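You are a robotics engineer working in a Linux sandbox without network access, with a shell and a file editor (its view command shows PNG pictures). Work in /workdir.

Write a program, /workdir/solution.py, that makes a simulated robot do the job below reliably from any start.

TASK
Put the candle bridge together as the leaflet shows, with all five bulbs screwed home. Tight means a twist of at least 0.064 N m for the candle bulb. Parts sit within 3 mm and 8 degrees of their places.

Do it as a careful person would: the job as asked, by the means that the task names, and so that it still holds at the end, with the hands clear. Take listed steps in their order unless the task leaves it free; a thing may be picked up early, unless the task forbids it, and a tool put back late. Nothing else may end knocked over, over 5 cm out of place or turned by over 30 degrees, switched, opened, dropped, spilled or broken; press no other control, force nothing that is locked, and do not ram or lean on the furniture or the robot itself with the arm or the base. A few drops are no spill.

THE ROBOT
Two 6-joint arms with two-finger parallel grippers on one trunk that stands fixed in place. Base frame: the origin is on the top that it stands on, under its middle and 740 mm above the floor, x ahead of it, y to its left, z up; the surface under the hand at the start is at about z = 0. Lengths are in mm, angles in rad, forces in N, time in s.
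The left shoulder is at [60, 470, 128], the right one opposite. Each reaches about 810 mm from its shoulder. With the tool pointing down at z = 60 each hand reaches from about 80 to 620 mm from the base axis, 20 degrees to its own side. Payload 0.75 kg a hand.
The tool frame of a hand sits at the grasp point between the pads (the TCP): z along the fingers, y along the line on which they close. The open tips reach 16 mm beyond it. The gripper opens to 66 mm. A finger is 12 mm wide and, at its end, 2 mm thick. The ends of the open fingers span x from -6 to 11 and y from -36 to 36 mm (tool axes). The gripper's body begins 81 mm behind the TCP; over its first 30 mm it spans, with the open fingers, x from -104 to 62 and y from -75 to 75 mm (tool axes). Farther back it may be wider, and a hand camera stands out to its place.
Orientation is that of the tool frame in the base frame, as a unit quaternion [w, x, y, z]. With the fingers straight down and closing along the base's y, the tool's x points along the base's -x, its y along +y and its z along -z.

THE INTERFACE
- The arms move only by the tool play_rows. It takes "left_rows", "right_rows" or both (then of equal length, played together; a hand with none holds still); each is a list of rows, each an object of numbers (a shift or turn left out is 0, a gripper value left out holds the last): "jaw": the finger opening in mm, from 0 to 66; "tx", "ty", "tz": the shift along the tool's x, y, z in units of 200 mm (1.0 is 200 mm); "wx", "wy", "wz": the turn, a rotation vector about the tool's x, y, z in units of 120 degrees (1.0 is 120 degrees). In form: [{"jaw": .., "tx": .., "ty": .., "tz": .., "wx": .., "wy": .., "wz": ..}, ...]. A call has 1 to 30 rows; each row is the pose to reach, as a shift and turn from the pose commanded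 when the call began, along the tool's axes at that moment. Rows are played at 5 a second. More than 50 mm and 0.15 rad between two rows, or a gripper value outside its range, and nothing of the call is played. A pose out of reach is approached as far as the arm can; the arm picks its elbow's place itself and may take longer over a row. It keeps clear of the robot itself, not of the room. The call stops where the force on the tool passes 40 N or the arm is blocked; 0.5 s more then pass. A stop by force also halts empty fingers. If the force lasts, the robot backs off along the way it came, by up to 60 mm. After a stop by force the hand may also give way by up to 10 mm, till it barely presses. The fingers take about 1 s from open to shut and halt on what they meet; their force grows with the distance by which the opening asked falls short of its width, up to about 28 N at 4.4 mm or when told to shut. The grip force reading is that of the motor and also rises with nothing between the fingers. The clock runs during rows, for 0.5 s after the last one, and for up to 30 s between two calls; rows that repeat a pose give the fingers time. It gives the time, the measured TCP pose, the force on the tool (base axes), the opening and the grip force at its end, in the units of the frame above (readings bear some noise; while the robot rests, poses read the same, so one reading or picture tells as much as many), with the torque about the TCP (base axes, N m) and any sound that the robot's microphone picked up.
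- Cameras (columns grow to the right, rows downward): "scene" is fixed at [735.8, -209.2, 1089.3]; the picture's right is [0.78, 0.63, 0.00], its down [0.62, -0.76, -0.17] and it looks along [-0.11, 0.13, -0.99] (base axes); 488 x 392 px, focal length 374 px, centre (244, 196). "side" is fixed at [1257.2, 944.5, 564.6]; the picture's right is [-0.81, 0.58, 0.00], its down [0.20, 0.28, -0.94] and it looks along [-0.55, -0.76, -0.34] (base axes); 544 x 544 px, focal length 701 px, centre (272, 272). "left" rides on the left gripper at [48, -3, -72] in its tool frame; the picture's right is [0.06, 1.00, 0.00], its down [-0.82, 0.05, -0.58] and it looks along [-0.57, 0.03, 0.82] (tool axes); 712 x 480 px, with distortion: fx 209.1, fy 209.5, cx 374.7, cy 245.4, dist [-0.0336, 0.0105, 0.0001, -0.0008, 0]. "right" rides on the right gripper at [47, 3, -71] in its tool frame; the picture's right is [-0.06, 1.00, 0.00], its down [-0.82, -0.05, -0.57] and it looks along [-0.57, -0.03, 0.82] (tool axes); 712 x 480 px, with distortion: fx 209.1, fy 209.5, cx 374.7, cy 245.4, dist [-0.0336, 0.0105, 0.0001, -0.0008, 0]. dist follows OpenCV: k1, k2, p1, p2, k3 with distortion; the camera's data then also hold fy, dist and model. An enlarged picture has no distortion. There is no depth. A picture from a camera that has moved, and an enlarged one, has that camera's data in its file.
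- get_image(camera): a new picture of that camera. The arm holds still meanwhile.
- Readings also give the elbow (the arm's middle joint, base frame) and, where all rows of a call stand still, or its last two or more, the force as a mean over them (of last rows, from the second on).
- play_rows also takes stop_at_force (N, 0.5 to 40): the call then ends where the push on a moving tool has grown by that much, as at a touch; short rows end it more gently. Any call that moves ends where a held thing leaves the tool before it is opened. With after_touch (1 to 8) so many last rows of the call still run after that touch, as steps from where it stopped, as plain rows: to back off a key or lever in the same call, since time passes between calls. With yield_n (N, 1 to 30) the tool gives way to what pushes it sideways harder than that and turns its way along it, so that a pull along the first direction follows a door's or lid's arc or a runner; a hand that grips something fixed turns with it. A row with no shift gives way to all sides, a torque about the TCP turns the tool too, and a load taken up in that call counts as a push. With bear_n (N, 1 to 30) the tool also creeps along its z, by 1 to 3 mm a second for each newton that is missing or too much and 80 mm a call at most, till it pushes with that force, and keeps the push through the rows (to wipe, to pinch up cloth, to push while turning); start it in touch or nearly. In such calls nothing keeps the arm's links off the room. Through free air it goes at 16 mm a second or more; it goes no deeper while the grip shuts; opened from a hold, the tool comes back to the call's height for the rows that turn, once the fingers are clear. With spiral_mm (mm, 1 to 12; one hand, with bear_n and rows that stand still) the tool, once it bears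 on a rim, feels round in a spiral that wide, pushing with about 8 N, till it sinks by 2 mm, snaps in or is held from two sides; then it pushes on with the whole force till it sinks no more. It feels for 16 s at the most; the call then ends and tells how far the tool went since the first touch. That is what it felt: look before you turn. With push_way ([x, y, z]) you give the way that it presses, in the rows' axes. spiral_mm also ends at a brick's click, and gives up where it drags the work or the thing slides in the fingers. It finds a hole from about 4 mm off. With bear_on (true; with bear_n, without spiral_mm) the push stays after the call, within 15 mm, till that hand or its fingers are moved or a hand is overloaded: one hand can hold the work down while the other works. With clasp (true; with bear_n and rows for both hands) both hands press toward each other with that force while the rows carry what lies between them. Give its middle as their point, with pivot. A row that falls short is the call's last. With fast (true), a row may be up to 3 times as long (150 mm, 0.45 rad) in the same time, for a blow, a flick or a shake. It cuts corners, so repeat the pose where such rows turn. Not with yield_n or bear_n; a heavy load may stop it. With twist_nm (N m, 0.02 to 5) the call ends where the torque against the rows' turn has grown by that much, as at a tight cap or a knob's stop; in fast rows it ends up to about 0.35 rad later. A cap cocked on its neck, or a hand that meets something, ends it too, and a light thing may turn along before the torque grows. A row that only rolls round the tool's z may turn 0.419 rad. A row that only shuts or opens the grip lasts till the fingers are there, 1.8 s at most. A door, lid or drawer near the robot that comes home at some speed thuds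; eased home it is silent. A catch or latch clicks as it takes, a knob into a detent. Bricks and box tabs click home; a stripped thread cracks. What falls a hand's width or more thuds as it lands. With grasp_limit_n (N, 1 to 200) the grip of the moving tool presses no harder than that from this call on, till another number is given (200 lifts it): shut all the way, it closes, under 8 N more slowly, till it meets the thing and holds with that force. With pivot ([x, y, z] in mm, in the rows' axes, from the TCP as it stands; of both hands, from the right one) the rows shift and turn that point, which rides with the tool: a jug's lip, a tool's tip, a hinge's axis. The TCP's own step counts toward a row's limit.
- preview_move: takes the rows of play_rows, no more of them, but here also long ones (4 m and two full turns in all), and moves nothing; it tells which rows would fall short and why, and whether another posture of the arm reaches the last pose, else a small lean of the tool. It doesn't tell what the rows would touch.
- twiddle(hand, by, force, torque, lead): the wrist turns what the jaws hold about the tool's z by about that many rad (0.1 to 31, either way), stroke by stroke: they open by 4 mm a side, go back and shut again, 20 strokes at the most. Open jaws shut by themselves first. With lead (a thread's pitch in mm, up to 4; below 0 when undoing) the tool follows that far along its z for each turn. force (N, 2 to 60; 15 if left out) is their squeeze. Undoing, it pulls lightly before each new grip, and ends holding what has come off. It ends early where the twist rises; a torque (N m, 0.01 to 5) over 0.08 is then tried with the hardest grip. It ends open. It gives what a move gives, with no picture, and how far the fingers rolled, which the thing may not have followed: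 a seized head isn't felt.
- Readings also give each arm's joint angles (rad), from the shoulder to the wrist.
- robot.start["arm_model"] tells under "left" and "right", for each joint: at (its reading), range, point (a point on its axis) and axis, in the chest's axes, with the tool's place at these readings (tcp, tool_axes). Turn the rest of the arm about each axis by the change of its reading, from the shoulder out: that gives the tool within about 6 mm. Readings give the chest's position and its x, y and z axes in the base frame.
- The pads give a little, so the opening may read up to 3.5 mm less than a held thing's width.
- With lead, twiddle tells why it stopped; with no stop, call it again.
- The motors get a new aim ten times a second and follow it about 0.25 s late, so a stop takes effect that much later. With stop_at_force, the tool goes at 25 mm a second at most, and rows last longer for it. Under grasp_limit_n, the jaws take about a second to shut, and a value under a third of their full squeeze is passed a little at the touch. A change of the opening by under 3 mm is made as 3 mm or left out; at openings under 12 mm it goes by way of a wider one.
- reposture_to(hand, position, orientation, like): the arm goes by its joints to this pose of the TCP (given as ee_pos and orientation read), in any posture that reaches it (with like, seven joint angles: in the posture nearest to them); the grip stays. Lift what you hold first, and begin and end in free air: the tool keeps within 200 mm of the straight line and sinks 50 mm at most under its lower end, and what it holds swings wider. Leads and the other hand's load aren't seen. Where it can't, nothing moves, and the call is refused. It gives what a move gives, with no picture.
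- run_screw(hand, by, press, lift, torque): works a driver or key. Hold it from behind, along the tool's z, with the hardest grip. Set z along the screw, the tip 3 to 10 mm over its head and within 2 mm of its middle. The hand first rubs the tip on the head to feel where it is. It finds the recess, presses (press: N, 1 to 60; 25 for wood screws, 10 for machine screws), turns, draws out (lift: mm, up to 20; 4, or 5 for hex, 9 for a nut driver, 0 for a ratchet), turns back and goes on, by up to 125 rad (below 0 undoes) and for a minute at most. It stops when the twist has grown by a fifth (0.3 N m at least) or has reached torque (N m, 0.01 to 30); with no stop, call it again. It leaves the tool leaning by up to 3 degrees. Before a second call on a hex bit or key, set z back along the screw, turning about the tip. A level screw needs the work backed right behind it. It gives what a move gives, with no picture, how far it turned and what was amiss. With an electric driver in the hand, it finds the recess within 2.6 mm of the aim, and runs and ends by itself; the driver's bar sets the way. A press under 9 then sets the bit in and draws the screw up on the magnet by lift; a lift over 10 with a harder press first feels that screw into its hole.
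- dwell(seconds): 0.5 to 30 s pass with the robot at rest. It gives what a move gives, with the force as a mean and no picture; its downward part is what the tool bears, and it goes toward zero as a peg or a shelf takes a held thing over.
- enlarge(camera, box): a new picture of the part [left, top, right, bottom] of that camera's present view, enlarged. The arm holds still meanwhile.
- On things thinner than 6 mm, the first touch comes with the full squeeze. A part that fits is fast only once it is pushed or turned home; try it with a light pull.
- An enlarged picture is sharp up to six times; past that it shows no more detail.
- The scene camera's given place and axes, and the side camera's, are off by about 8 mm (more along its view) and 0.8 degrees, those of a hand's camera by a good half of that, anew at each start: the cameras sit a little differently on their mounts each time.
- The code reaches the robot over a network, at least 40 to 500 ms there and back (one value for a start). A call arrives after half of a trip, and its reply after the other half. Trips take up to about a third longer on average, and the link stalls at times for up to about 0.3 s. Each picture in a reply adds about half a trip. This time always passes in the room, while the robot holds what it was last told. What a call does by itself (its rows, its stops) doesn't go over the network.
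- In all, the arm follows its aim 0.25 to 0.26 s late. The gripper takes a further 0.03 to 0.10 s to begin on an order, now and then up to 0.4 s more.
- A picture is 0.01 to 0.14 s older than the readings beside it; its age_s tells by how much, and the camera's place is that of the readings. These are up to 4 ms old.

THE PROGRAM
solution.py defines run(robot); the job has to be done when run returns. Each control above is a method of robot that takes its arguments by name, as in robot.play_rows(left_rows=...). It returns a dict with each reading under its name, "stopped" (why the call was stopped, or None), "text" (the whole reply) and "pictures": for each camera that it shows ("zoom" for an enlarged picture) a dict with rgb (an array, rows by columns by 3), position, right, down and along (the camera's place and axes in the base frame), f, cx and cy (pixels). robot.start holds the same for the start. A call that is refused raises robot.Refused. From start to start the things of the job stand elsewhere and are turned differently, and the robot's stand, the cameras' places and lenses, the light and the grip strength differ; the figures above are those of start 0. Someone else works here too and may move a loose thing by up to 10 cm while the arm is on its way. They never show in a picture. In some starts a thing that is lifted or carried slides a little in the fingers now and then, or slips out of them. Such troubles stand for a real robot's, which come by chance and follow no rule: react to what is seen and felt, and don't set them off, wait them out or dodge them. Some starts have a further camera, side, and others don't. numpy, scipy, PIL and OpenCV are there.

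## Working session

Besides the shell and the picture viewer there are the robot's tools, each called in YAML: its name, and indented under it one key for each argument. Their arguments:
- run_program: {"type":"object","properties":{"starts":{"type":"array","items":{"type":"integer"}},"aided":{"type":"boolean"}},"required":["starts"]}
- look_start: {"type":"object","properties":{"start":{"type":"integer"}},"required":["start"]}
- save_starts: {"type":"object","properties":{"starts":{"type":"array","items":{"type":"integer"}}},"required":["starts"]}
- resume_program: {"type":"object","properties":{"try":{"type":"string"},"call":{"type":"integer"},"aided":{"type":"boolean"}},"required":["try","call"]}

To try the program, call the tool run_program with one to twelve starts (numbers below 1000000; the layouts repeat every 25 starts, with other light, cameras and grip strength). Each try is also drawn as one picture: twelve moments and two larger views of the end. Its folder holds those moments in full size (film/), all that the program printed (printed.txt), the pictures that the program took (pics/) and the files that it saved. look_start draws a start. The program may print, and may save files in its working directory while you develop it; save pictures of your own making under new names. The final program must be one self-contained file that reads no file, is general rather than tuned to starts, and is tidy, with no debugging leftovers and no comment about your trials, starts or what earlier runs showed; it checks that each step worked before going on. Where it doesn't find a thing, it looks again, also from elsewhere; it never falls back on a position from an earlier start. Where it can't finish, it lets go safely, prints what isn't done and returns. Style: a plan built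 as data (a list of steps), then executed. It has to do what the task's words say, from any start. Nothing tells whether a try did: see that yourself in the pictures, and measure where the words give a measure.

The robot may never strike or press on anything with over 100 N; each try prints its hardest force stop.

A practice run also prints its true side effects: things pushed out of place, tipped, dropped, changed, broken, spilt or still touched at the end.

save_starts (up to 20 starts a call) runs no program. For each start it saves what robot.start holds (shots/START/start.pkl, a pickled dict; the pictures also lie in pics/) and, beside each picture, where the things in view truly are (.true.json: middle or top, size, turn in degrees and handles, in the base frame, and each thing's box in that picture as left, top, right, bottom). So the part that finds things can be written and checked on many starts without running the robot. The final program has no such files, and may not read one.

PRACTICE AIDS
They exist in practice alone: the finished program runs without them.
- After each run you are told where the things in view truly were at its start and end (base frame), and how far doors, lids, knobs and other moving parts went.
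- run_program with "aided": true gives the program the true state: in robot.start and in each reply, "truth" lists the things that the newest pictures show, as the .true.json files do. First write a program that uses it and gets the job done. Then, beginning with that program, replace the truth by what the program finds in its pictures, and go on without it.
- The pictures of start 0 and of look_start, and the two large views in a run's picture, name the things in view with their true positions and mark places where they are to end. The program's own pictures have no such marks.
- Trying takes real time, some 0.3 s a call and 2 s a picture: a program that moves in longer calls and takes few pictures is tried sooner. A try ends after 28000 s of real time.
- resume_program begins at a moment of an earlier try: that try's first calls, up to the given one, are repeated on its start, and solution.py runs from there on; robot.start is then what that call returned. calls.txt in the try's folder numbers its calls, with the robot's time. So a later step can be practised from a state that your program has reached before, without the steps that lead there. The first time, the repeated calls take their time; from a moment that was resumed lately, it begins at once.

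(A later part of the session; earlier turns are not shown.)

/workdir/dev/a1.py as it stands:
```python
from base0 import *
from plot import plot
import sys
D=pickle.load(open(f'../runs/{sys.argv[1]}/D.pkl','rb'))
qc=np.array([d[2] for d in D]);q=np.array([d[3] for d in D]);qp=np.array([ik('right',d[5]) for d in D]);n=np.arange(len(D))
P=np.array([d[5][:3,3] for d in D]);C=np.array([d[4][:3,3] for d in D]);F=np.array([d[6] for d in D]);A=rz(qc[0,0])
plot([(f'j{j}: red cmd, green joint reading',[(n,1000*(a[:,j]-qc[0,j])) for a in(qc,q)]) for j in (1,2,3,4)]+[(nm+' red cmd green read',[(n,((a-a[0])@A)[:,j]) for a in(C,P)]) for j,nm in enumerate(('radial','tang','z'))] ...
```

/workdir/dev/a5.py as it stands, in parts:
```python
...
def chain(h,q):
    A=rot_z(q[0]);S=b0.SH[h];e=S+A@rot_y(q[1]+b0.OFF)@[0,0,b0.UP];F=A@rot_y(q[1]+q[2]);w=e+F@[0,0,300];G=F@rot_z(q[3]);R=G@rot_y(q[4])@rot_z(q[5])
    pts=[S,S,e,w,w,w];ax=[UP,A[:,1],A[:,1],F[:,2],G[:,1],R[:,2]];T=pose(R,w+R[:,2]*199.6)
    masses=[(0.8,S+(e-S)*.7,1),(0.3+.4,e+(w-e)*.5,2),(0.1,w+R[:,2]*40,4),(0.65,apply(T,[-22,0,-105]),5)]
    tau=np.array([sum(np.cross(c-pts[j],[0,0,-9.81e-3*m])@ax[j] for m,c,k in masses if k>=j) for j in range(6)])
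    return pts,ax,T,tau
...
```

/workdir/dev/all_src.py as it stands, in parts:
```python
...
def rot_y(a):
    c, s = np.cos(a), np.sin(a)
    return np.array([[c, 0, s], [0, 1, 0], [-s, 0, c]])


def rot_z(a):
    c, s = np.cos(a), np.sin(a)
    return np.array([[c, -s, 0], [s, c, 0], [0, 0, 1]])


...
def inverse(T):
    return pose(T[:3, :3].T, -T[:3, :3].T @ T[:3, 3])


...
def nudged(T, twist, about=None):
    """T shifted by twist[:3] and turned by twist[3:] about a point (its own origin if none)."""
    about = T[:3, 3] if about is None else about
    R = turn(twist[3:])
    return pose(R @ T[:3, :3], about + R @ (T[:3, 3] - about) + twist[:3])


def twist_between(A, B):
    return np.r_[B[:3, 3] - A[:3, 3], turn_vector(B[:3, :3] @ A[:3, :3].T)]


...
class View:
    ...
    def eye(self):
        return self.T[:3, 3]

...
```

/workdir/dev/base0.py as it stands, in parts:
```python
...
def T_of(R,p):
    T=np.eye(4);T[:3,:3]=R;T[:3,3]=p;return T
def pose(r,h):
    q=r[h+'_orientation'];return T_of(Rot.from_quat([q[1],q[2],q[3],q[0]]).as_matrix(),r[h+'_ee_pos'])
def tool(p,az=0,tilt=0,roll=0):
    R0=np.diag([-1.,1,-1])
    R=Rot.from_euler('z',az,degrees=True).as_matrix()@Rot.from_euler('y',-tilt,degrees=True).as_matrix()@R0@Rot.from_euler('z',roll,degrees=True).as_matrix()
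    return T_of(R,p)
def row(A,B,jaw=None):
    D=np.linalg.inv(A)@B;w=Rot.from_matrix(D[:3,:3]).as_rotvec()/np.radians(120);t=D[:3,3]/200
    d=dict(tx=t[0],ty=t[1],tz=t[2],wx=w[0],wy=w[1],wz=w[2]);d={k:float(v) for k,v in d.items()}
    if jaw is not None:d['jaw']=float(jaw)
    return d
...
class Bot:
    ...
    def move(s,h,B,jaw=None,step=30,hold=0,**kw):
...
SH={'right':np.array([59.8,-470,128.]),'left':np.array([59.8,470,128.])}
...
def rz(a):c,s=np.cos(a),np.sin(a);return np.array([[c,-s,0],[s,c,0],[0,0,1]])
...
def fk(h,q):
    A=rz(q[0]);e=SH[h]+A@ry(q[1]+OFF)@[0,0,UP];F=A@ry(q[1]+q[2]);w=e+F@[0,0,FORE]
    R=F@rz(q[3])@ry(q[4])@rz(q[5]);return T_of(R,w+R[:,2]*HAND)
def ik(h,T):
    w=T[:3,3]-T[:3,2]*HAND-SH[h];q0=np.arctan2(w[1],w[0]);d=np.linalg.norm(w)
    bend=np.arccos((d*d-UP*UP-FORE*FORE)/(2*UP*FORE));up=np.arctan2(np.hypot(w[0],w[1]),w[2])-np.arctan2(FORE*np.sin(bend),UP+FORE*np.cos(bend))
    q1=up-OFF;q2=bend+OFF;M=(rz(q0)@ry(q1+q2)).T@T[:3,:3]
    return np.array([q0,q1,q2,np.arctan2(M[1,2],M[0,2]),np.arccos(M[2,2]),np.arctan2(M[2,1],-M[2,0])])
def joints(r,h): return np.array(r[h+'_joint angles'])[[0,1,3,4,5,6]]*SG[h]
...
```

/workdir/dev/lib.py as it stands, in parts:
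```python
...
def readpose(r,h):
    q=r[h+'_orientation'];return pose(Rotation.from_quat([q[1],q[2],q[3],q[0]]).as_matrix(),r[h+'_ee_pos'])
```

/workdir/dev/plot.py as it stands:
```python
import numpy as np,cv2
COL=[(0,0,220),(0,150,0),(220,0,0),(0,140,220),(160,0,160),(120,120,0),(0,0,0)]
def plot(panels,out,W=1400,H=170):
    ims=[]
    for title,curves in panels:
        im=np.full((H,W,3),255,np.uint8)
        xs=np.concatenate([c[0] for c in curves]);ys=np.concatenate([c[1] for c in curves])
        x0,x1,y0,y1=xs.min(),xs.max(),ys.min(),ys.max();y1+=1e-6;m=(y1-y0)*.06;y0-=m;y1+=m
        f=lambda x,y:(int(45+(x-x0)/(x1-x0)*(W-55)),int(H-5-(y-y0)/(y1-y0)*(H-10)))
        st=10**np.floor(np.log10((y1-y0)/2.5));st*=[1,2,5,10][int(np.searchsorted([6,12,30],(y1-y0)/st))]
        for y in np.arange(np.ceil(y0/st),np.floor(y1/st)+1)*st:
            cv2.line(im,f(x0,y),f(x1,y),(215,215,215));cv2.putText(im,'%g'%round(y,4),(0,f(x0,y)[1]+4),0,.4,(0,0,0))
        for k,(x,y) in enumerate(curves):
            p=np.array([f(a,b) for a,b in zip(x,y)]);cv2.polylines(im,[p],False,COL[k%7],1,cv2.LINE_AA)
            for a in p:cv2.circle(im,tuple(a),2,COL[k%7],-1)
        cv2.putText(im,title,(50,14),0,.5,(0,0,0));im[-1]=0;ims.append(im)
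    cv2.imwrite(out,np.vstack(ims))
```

View /workdir/m.png

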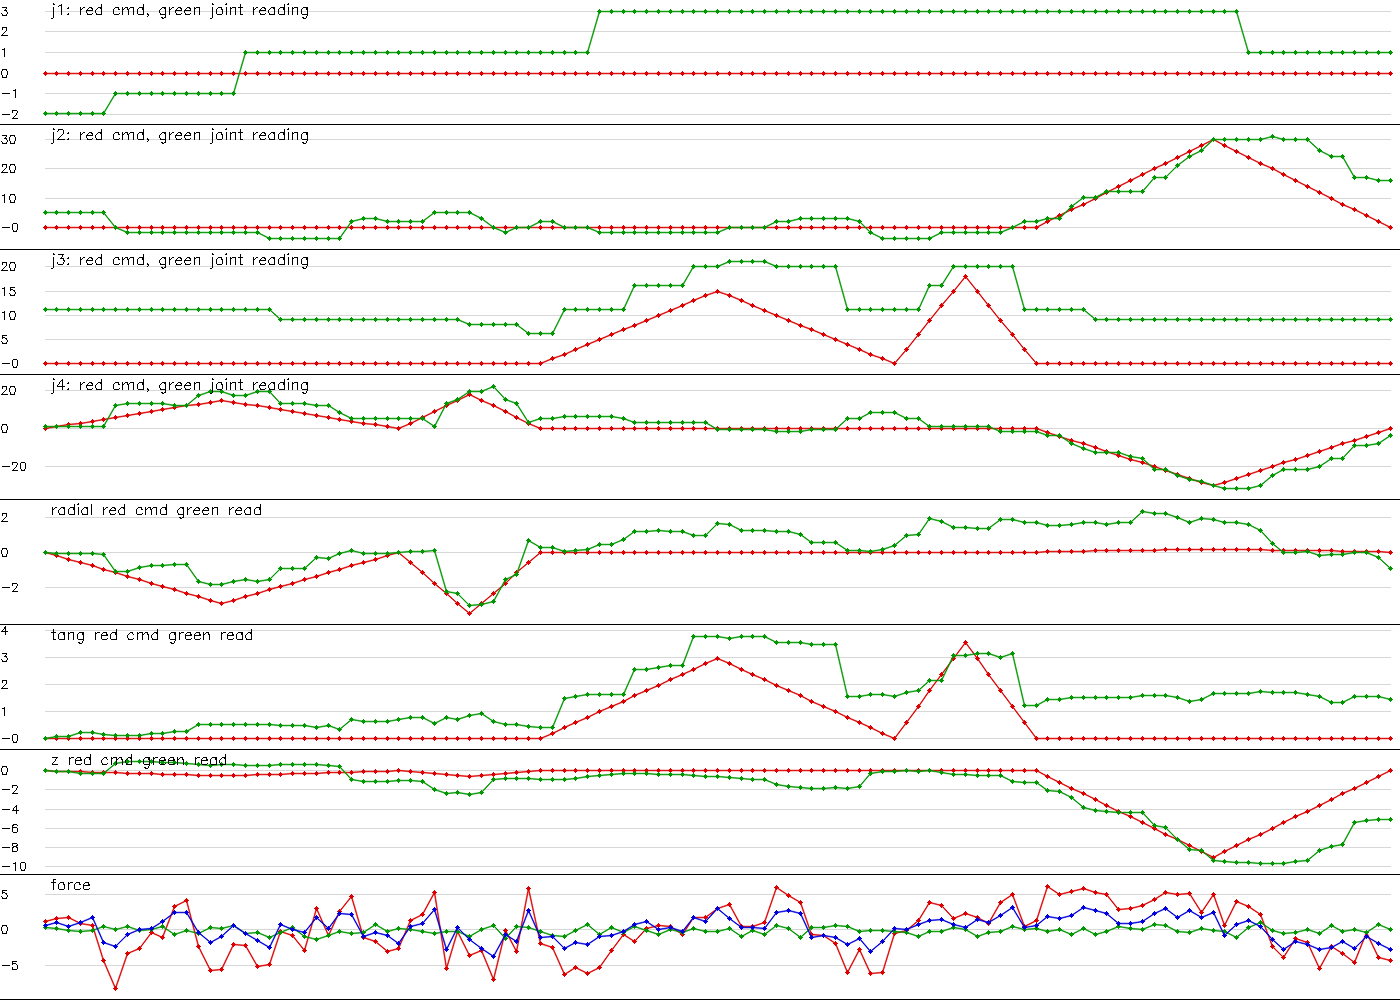

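```bash
cd /workdir/dev; cat > a7.py <<'E'
from lib import *
import base0 as b0
from scipy.optimize import least_squares
exec(open('a5.py').read().split('def feats')[0].split('import base0 as b0')[1])
for st in (6,0,8):
  L=pickle.load(open(f'../runs/007_start{st}/log.pkl','rb'));S=pickle.load(open(f'../shots/{st}/start.pkl','rb'))
  for h in('right','left'):
    E=[e for e in L if e['cam']==h];qc=np.array([b0.ik(h,e['cmd'][h]) for e in E]);q=np.array([b0.joints(e['read'],h) for e in E])
    d=np.diff(qc,axis=0);T0=readpose(S,h);tau=np.array([chain(h,x)[3] for x in q])[1:]
    def res(x,raw=False):
        B=nudged(T0,np.r_[x[:3],x[3:6]/1000])@inverse(T0)
        c=np.array([b0.ik(h,B@e['cmd'][h]) for e in E]);lag=(q-c)[1:]*1000
        r=(lag-np.where(d>0,x[6:12],x[12:18]))*(np.abs(d)>.05)
        return r if raw else np.r_[r.ravel(),x[:3]/3,x[3:6]/20,(x[6:12]+x[12:18])*[1,.02,.02,1,.1,1]]
    s=least_squares(res,np.zeros(18),loss='soft_l1');r=res(s.x,True)
    print(st,h[0],s.x[:6].round(1),s.x[6:12].round(0),s.x[12:].round(0),'rms',np.sqrt((r**2).sum(0)/(r!=0).sum(0)).round(1),S[h+'_orientation'])
    if st==0 and h=='right':print(np.c_[r.round(0),(d*100).round(0)])
E
python3 a7.py
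```

```text
6 r [-0.3 -0.4  7.2  9.1 -8.1  1. ] [-5.  4.  6. -2. -8. -7.] [ 5. 26. 21.  2. -4.  7.] rms [1.4 3.9 4.9 2.5 3.8 3.1] [-0.006, -0.004, 1.0, -0.007]
6 l [  0.8  -0.2   7.  -15.3 -12.   -2.8] [-4. -2.  6. -4.  0. -7.] [ 4. 20. 22.  3.  5.  5.] rms [1.9 3.4 4.2 3.6 3.  3.6] [-0.007, 0.003, 1.0, 0.008]
0 r [ -3.2  -3.4  15.1  25.4 -19.1   0.1] [-5. 23.  6. -2. -8. -6.] [ 5. 44. 20.  2. -3.  6.] rms [1.8 4.3 6.5 1.8 4.8 3.2] [-0.006, -0.004, 1.0, -0.01]
[[  -1.    0.   -0.    0.   -2.    0.    9.   14.  -27.   -4.   33. -342.]
 [  -0.   10.  -20.    1.   12.   -2.    2.   44.  -70.   14.   40. -120.]
 [  -0.    7.   -2.    0.    4.   -0.   21.  -11.   26.  -10.  -48.  236.]
 [   0.   -4.   10.   -4.   -5.   -2.  -28.   -5.    5.   29.   19.  -75.]
 [  -2.   -4.    3.    1.   -1.   -2.  -14.  -32.   47.    5.  -32.  -66.]
 [   2.   -7.   11.   -1.   -8.   -0.   12.   27.  -41.  -26.   45.  -85.]
 [   0.   -3.   -6.    0.    1.   -0.    4.  -48.   62.    3.  -49.  429.]
 [   1.    4.   -5.   -2.    3.    2.   13.   49.  -62.   27.   19. -510.]
 [   0.    3.    0.   -0.    2.    5.    0.  -14.   13.  -22.   13.  340.]
 [  -1.   -1.   -5.    1.    1.   -3.  -14.  -24.   37.   21.  -25. -337.]
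 [  -3.   -0.   -1.    2.    5.   -9.    9.   48.  -67.   -6.   17.  240.]
 [   0.    4.   -9.   -2.    4.   -2.   -8.  -24.   37.  -18.   36.  122.]
 [   2.    0.    0.    4.   -0.    5.   11.    2.    1.   -9.  -36.  169.]
 [  -0.   -1.    1.   -0.   -5.    4.   10.   19.  -26.   21.  -11. -504.]
 [   0.   -0.    3.    1.   -3.   -1.   -4.   -1.   -9.  -12.   44.  394.]
 [   5.    1.    0.   -0.   -0.    3.  -26.  -13.   16.   -0.   -3. -209.]
 [   1.   -2.    2.    1.   -0.    4.    9.  -18.   30.   19.  -44. -198.]
 [  -0.    2.   -1.   -0.    0.    3.   -1.   12.  -17.  -18.    1.  402.]
 [  -1.   -5.    7.   -0.   -6.   -2.   15.   23.  -34.   -0.   63. -140.]
 [   0.   -0.   -0.   -2.   -6.    1.   -6.   17.  -26.  -12.  -23. -191.]
 [   0.    5.    1.   -1.    5.    0.    0.  -10.   21.   31.  -27.  154.]]
0 l [ -1.    1.4   7.3 -15.5 -13.4   0.6] [-5.  8. -1. -3.  3. -8.] [ 5. 25. 15.  2.  4.  8.] rms [2.3 4.7 5.4 3.7 3.7 4.2] [-0.007, 0.003, 1.0, 0.009]
8 r [ 0.5 -0.2  5.2 11.1 -7.1  2.5] [-6. -4.  7. -3. -2. -7.] [ 6. 17. 21.  3. -1.  6.] rms [1.7 3.3 4.2 2.8 3.6 2.9] [-0.007, -0.003, 1.0, -0.009]
8 l [ -1.5   1.1  11.  -18.9 -13.4   5. ] [-6.  9.  6. -2. -7. -4.] [ 6. 30. 22.  2. -2. 10.] rms [2.3 3.  3.3 2.7 2.8 2.9] [-0.006, 0.003, 1.0, 0.008]
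```

```bash
cd /workdir; cat dev/base0.py > solution.py; cat >> solution.py <<'E'
def run(robot):
    b=Bot(robot);h='right';D=[]
    for k in b.cmd: b.cmd[k]=T_of(np.diag([-1.,1,-1]),b.cmd[k][:3,3]+[0,0,6])
    def rep(tag):
        r=b.last;D.append((tag,r['t'],ik(h,b.cmd[h]),joints(r,h),b.cmd[h].copy(),pose(r,h),r[h+'_force'],r[h+'_torque'],b.cmd[h].copy(),r[h+'_elbow']))
    def play(P):
        b.last=robot.play_rows(right_rows=[row(b.cmd[h],X) for X in P]);b.cmd[h]=P[-1]
    b.move('left',tool([330,300,270]))
    T=tool([430,-120,190],40,10);b.move(h,T);A=rz(ik(h,T)[0])
    def again(T,back,fr):
        q=ik(h,T);play([fk(h,q+np.array(back)/1000*f) for f in fr]);rep('')
    for back,fr in (([-20,-35,-25,-15,15,0],[1,1,.6,.3,.1,0]),([0,0,0,-20,20,0],[1,1,.5,.2,0]),([0,0,-30,-20,20,0],[1,1,.5,.2,0])):
        for k in range(6): again(T,back,fr)
        for k in range(14):
            if back[0]: X=T.copy();X[:3,3]+=A@[.25*k,.25*k,0]
            else: X=fk(h,ik(h,T)+np.array([0,0,0,1.25*k,-1.25*k,0])/1000)
            again(X,back,fr)
    for k in range(16):
        X=T.copy();X[:3,3]+=A@[.25*k,.25*k,0];q=ik(h,X)
        play([fk(h,q+np.array([12,22,18,12,12,0])/1000*f) for f in (-1,-1,.75,.75,-.55,-.55,.4,.4,-.25,-.25,0)]);rep('')
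    pickle.dump(D,open('D.pkl','wb'))
E
```

```text
(no output)
```

run_program:
  starts: [0]

```text
start 0: the program ran to its end; ended at 173 s after 78 calls; force stops 0; side effects: none; picture: runs/009_start0/film.png
truly, at the start (base frame, mm): candle bridge middle [460.0, 0.0, 79.0], turned 90.0 degrees; drip cup middle [662.0, -250.0, 15.0], turned 31.0 degrees; candle sleeve middle [343.0, -444.0, 10.0], turned 150.0 degrees; drip cup middle [584.0, -248.0, 14.0], turned 147.0 degrees; candle sleeve middle [579.0, -375.0, 42.0], turned 90.0 degrees; drip cup middle [515.0, -300.0, 18.0], turned 90.0 degrees; candle sleeve middle [480.0, -230.0, 28.0], turned -3.0 degrees; drip cup middle [423.0, -284.0, 18.0], turned -152.0 degrees; candle sleeve middle [423.0, -350.0, 42.0], turned 176.0 degrees; drip cup middle [309.0, -228.0, 6.0], turned -8.0 degrees; candle sleeve middle [314.0, -366.0, 30.0], turned 178.0 degrees; wooden tree middle [582.0, 207.0, 24.0], turned 65.0 degrees; wooden tree middle [561.0, 294.0, 32.0], turned 88.0 degrees; wooden tree middle [532.0, 209.0, 9.0], turned -2.0 degrees; wooden tree middle [601.0, 244.0, 24.0], turned -101.0 degrees; candle bulb middle [642.0, 209.0, 9.0], turned 1.0 degrees
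truly, at the end (base frame, mm): candle bridge middle [460.0, 0.0, 79.0], turned 90.0 degrees; drip cup middle [662.0, -250.0, 15.0], turned 31.0 degrees; candle sleeve middle [343.0, -444.0, 10.0], turned 150.0 degrees; drip cup middle [584.0, -248.0, 14.0], turned 147.0 degrees; candle sleeve middle [579.0, -375.0, 42.0], turned 90.0 degrees; drip cup middle [515.0, -300.0, 18.0], turned 90.0 degrees; candle sleeve middle [480.0, -230.0, 28.0], turned -3.0 degrees; drip cup middle [423.0, -284.0, 18.0], turned -152.0 degrees; candle sleeve middle [423.0, -350.0, 42.0], turned 176.0 degrees; drip cup middle [309.0, -228.0, 6.0], turned -8.0 degrees; candle sleeve middle [314.0, -366.0, 30.0], turned 178.0 degrees; wooden tree middle [582.0, 207.0, 24.0], turned 65.0 degrees; wooden tree middle [561.0, 294.0, 32.0], turned 88.0 degrees; wooden tree middle [532.0, 209.0, 9.0], turned -2.0 degrees; wooden tree middle [601.0, 244.0, 24.0], turned -101.0 degrees; candle bulb middle [642.0, 209.0, 9.0], turned 1.0 degrees
```

```bash
cd /workdir/dev; python3 a1.py 009_start0
```

```text
(no output)
```

View /workdir/m.png

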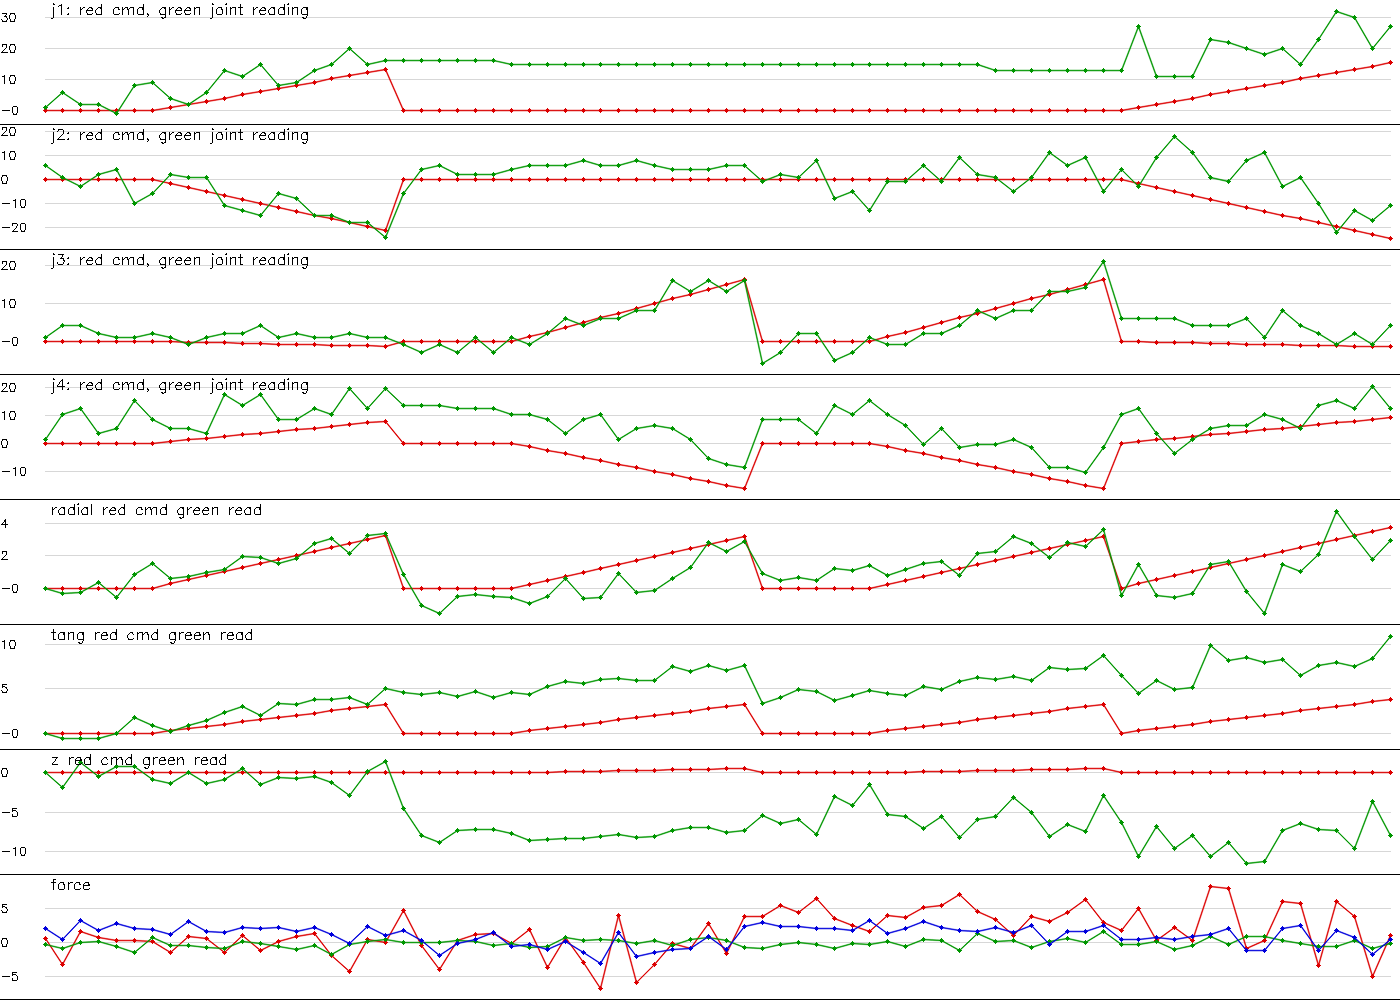

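```bash
cd /workdir/dev; cat > a8.py <<'E'
from lib import *
import base0 as b0
def cam(h,q,mount,x):
    q=q+x[:6]*.025;A=rot_z(q[0]);S=b0.SH[h]+x[12:15]*3;L=np.array([b0.UP,300,199.7])+x[15:18]*1.5
    e=S+A@rot_y(q[1]+b0.OFF)@[0,0,L[0]];F=A@rot_y(q[1]+q[2]);w=e+F@[0,0,L[1]];R=F@rot_z(q[3])@rot_y(q[4])@rot_z(q[5])
    T=pose(R,w+R[:,2]*L[2])@nudged(mount,np.r_[x[6:9]*3,x[9:12]*.006])
    return nudged(T,np.r_[0,0,0,x[18:20]*.005,0],b0.SH[h])
for st in (6,0,8):
  O=pickle.load(open(f'br{st}.pkl','rb'))
  for h in('right','left'):
    E=[o for o in O if o['h']==h];Ms=[inverse(readpose(o['read'],h))@o['T0'] for o in E]
    mount=pose(Rotation.from_matrix([m[:3,:3] for m in Ms]).mean().as_matrix(),np.mean([m[:3,3] for m in Ms],0))
    qs=[b0.ik(h,o['T0']@inverse(mount)) for o in E];W=np.array([np.linalg.inv(o['cov']*2+np.diag([.2]*3+[.0007]*3)**2) for o in E])
    for nm,use in (('base',range(15)),('+len',range(18)),('+tilt',[*range(15),18,19]),('all',range(20))):
        use=list(use);x=np.zeros(20)
        for it in range(3):
            T=[cam(h,q,mount,x) for q in qs];y=np.array([twist_between(t,o['T']) for t,o in zip(T,E)])
            A=np.array([np.array([twist_between(t,cam(h,q,mount,x+.01*np.eye(20)[k]))/.01 for k in use]).T for t,q in zip(T,qs)]);y=y+A@x[use]
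            H=np.einsum('nik,nij,njl->nkl',A,W,A);g=np.einsum('nik,nij,nj->nk',A,W,y);I=np.eye(len(use));x[use]=np.linalg.solve(H.sum(0)+I,g.sum(0))
        r=np.array([y[k]-A[k]@np.linalg.solve(H.sum(0)-H[k]+I,g.sum(0)-g[k]) for k in range(len(y))])
        rp=np.array([a[:3]+np.cross(a[3:],o['T'][:3,2]*100+o['T'][:3,1]*-20) for a,o in zip(r,E)])
        print(st,h[0],nm.ljust(5),'loo tcp',np.sqrt((rp**2).mean(0)),np.sqrt((r**2).mean(0))[3:]*57,(x[:6]*25).round(0),(x[6:9]*3).round(1),(x[12:15]*3).round(1),(x[15:18]*1.5).round(1),(x[18:]*5).round(1))
print(mount)
E
python3 a8.py
```

```text
6 r base  loo tcp [0.42 0.34 0.57] [0.08 0.1  0.06] [-3. -4. -1. 22. 47. 26.] [ 1.6  0.6 -3.7] [ 9.3 -2.3 -1.7] [0. 0. 0.] [0. 0.]
6 r +len  loo tcp [0.43 0.36 0.57] [0.08 0.1  0.06] [-4. -4. -1. 22. 47. 26.] [ 1.6  0.6 -3. ] [ 9.2 -2.4 -1.9] [ 0.1  0.1 -0.7] [0. 0.]
6 r +tilt loo tcp [0.38 0.33 0.36] [0.07 0.1  0.06] [-3. -3. -4. 16. 47. 26.] [ 1.6  0.6 -3.8] [ 7.9 -1.7 -1.2] [0. 0. 0.] [3.1 5.9]
6 r all   loo tcp [0.38 0.31 0.37] [0.07 0.1  0.06] [-3. -3. -4. 16. 47. 26.] [ 1.6  0.6 -3. ] [ 8.4 -1.3 -0.7] [-0.3 -0.6 -0.8] [2.8 6.8]
6 l base  loo tcp [0.49 0.25 0.46] [0.07 0.16 0.07] [ -4.  -1.   2.  11. -37.  -5.] [-4.5 -0.2  2.8] [-7.4 -0.3 -0.7] [0. 0. 0.] [0. 0.]
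6 l +len  loo tcp [0.48 0.24 0.45] [0.08 0.16 0.07] [ -3.  -1.   3.  11. -38.  -5.] [-4.5 -0.2  2.2] [-7.6 -0.3  0. ] [-0.6  0.4  0.5] [0. 0.]
6 l +tilt loo tcp [0.49 0.26 0.47] [0.07 0.16 0.07] [ -4.   0.   1.  12. -37.  -5.] [-4.5 -0.2  2.7] [-7.7 -0.4 -0.6] [0. 0. 0.] [-1.1  0.4]
6 l all   loo tcp [0.47 0.25 0.45] [0.08 0.16 0.07] [ -3.   1.   2.  12. -38.  -4.] [-4.5 -0.2  2.1] [-7.9 -0.5  0.2] [-0.7  0.4  0.5] [-1.8  0. ]
0 r base  loo tcp [0.42 0.36 0.49] [0.08 0.13 0.08] [  4.   5.   3. -13.  20. -15.] [0.6 2.1 1.2] [ 3.8 -0.5  0.7] [0. 0. 0.] [0. 0.]
0 r +len  loo tcp [0.45 0.33 0.52] [0.08 0.12 0.08] [  4.   5.   5. -13.  18. -15.] [0.6 2.1 1. ] [4.8 0.2 1.9] [-0.7 -1.   0.2] [0. 0.]
0 r +tilt loo tcp [0.4  0.29 0.35] [0.06 0.11 0.06] [  3.   3.   9.  -5.  20. -15.] [0.6 2.1 1.3] [ 5.9 -1.3  0.2] [0. 0. 0.] [-5.  -7.7]
0 r all   loo tcp [0.4  0.29 0.36] [0.06 0.11 0.06] [  3.   3.   9.  -5.  19. -15.] [0.6 2.1 1.1] [ 6.  -1.2  0.5] [-0.2 -0.1  0.3] [-5.  -7.4]
0 l base  loo tcp [0.62 0.39 0.64] [0.09 0.18 0.07] [ 15.   2.  -4. -39.  -6. -23.] [ 1.   0.4 -2.6] [-2.9 -0.  -2. ] [0. 0. 0.] [0. 0.]
0 l +len  loo tcp [0.6  0.4  0.62] [0.1  0.18 0.07] [ 15.   2.  -2. -38.  -7. -23.] [ 1.   0.5 -2.2] [-2.4 -0.6 -0.6] [-1.2 -0.2 -0.6] [0. 0.]
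0 l +tilt loo tcp [0.6  0.39 0.63] [0.08 0.17 0.07] [ 15.   7.  -2. -40.  -6. -24.] [ 0.9  0.5 -2.5] [-2.4  0.2 -2. ] [0. 0. 0.] [-2.3 -5.8]
0 l all   loo tcp [0.58 0.39 0.61] [0.08 0.17 0.07] [ 15.   8.  -2. -39.  -7. -23.] [ 0.9  0.5 -2.2] [-2.4 -0.2 -0.9] [-1.   0.2 -0.5] [-3.  -5.9]
8 r base  loo tcp [0.43 0.26 0.4 ] [0.1  0.11 0.07] [-9.  6. -5. 29.  4. -9.] [ 1.4 -1.1 -0.8] [-1.7 -1.9  0. ] [0. 0. 0.] [0. 0.]
8 r +len  loo tcp [0.47 0.27 0.44] [0.1  0.11 0.07] [-9.  6. -3. 29.  2. -9.] [ 1.4 -1.1 -0.6] [-0.5 -1.1  1.2] [-0.6 -1.3 -0.2] [0. 0.]
8 r +tilt loo tcp [0.39 0.25 0.32] [0.08 0.12 0.04] [-9.  7. -0. 35.  3. -9.] [ 1.4 -1.1 -0.7] [-0.  -2.6 -0.3] [0. 0. 0.] [-2.  -8.8]
8 r all   loo tcp [0.4  0.26 0.33] [0.08 0.12 0.04] [-9.  7. -0. 35.  2. -9.] [ 1.4 -1.1 -0.6] [ 0.4 -2.3  0. ] [-0.2 -0.5 -0.1] [-2.3 -8.1]
8 l base  loo tcp [0.46 0.28 0.37] [0.09 0.15 0.08] [  1.   7. -13.   3.   2.  22.] [-1.4  3.3 -6.6] [-4.4 -1.3 -1.8] [0. 0. 0.] [0. 0.]
8 l +len  loo tcp [0.43 0.3  0.35] [0.09 0.15 0.08] [  1.   7. -12.   4.   1.  22.] [-1.4  3.4 -5.4] [-4.3 -1.5 -1. ] [-0.8  0.2 -1.3] [0. 0.]
8 l +tilt loo tcp [0.46 0.28 0.37] [0.09 0.15 0.08] [  0.   8. -13.   3.   2.  22.] [-1.4  3.4 -6.6] [-4.2 -1.2 -1.8] [0. 0. 0.] [-0.4 -1.4]
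8 l all   loo tcp [0.43 0.3  0.35] [0.09 0.15 0.08] [  1.   9. -12.   3.   1.  22.] [-1.4  3.4 -5.4] [-4.3 -1.4 -1. ] [-0.7  0.3 -1.3] [-1.  -1.7]
[[  0.06  -0.82  -0.57  47.25]
 [  1.     0.05   0.03  -2.64]
 [ -0.    -0.58   0.82 -72.31]
 [  0.     0.     0.     1.  ]]
```

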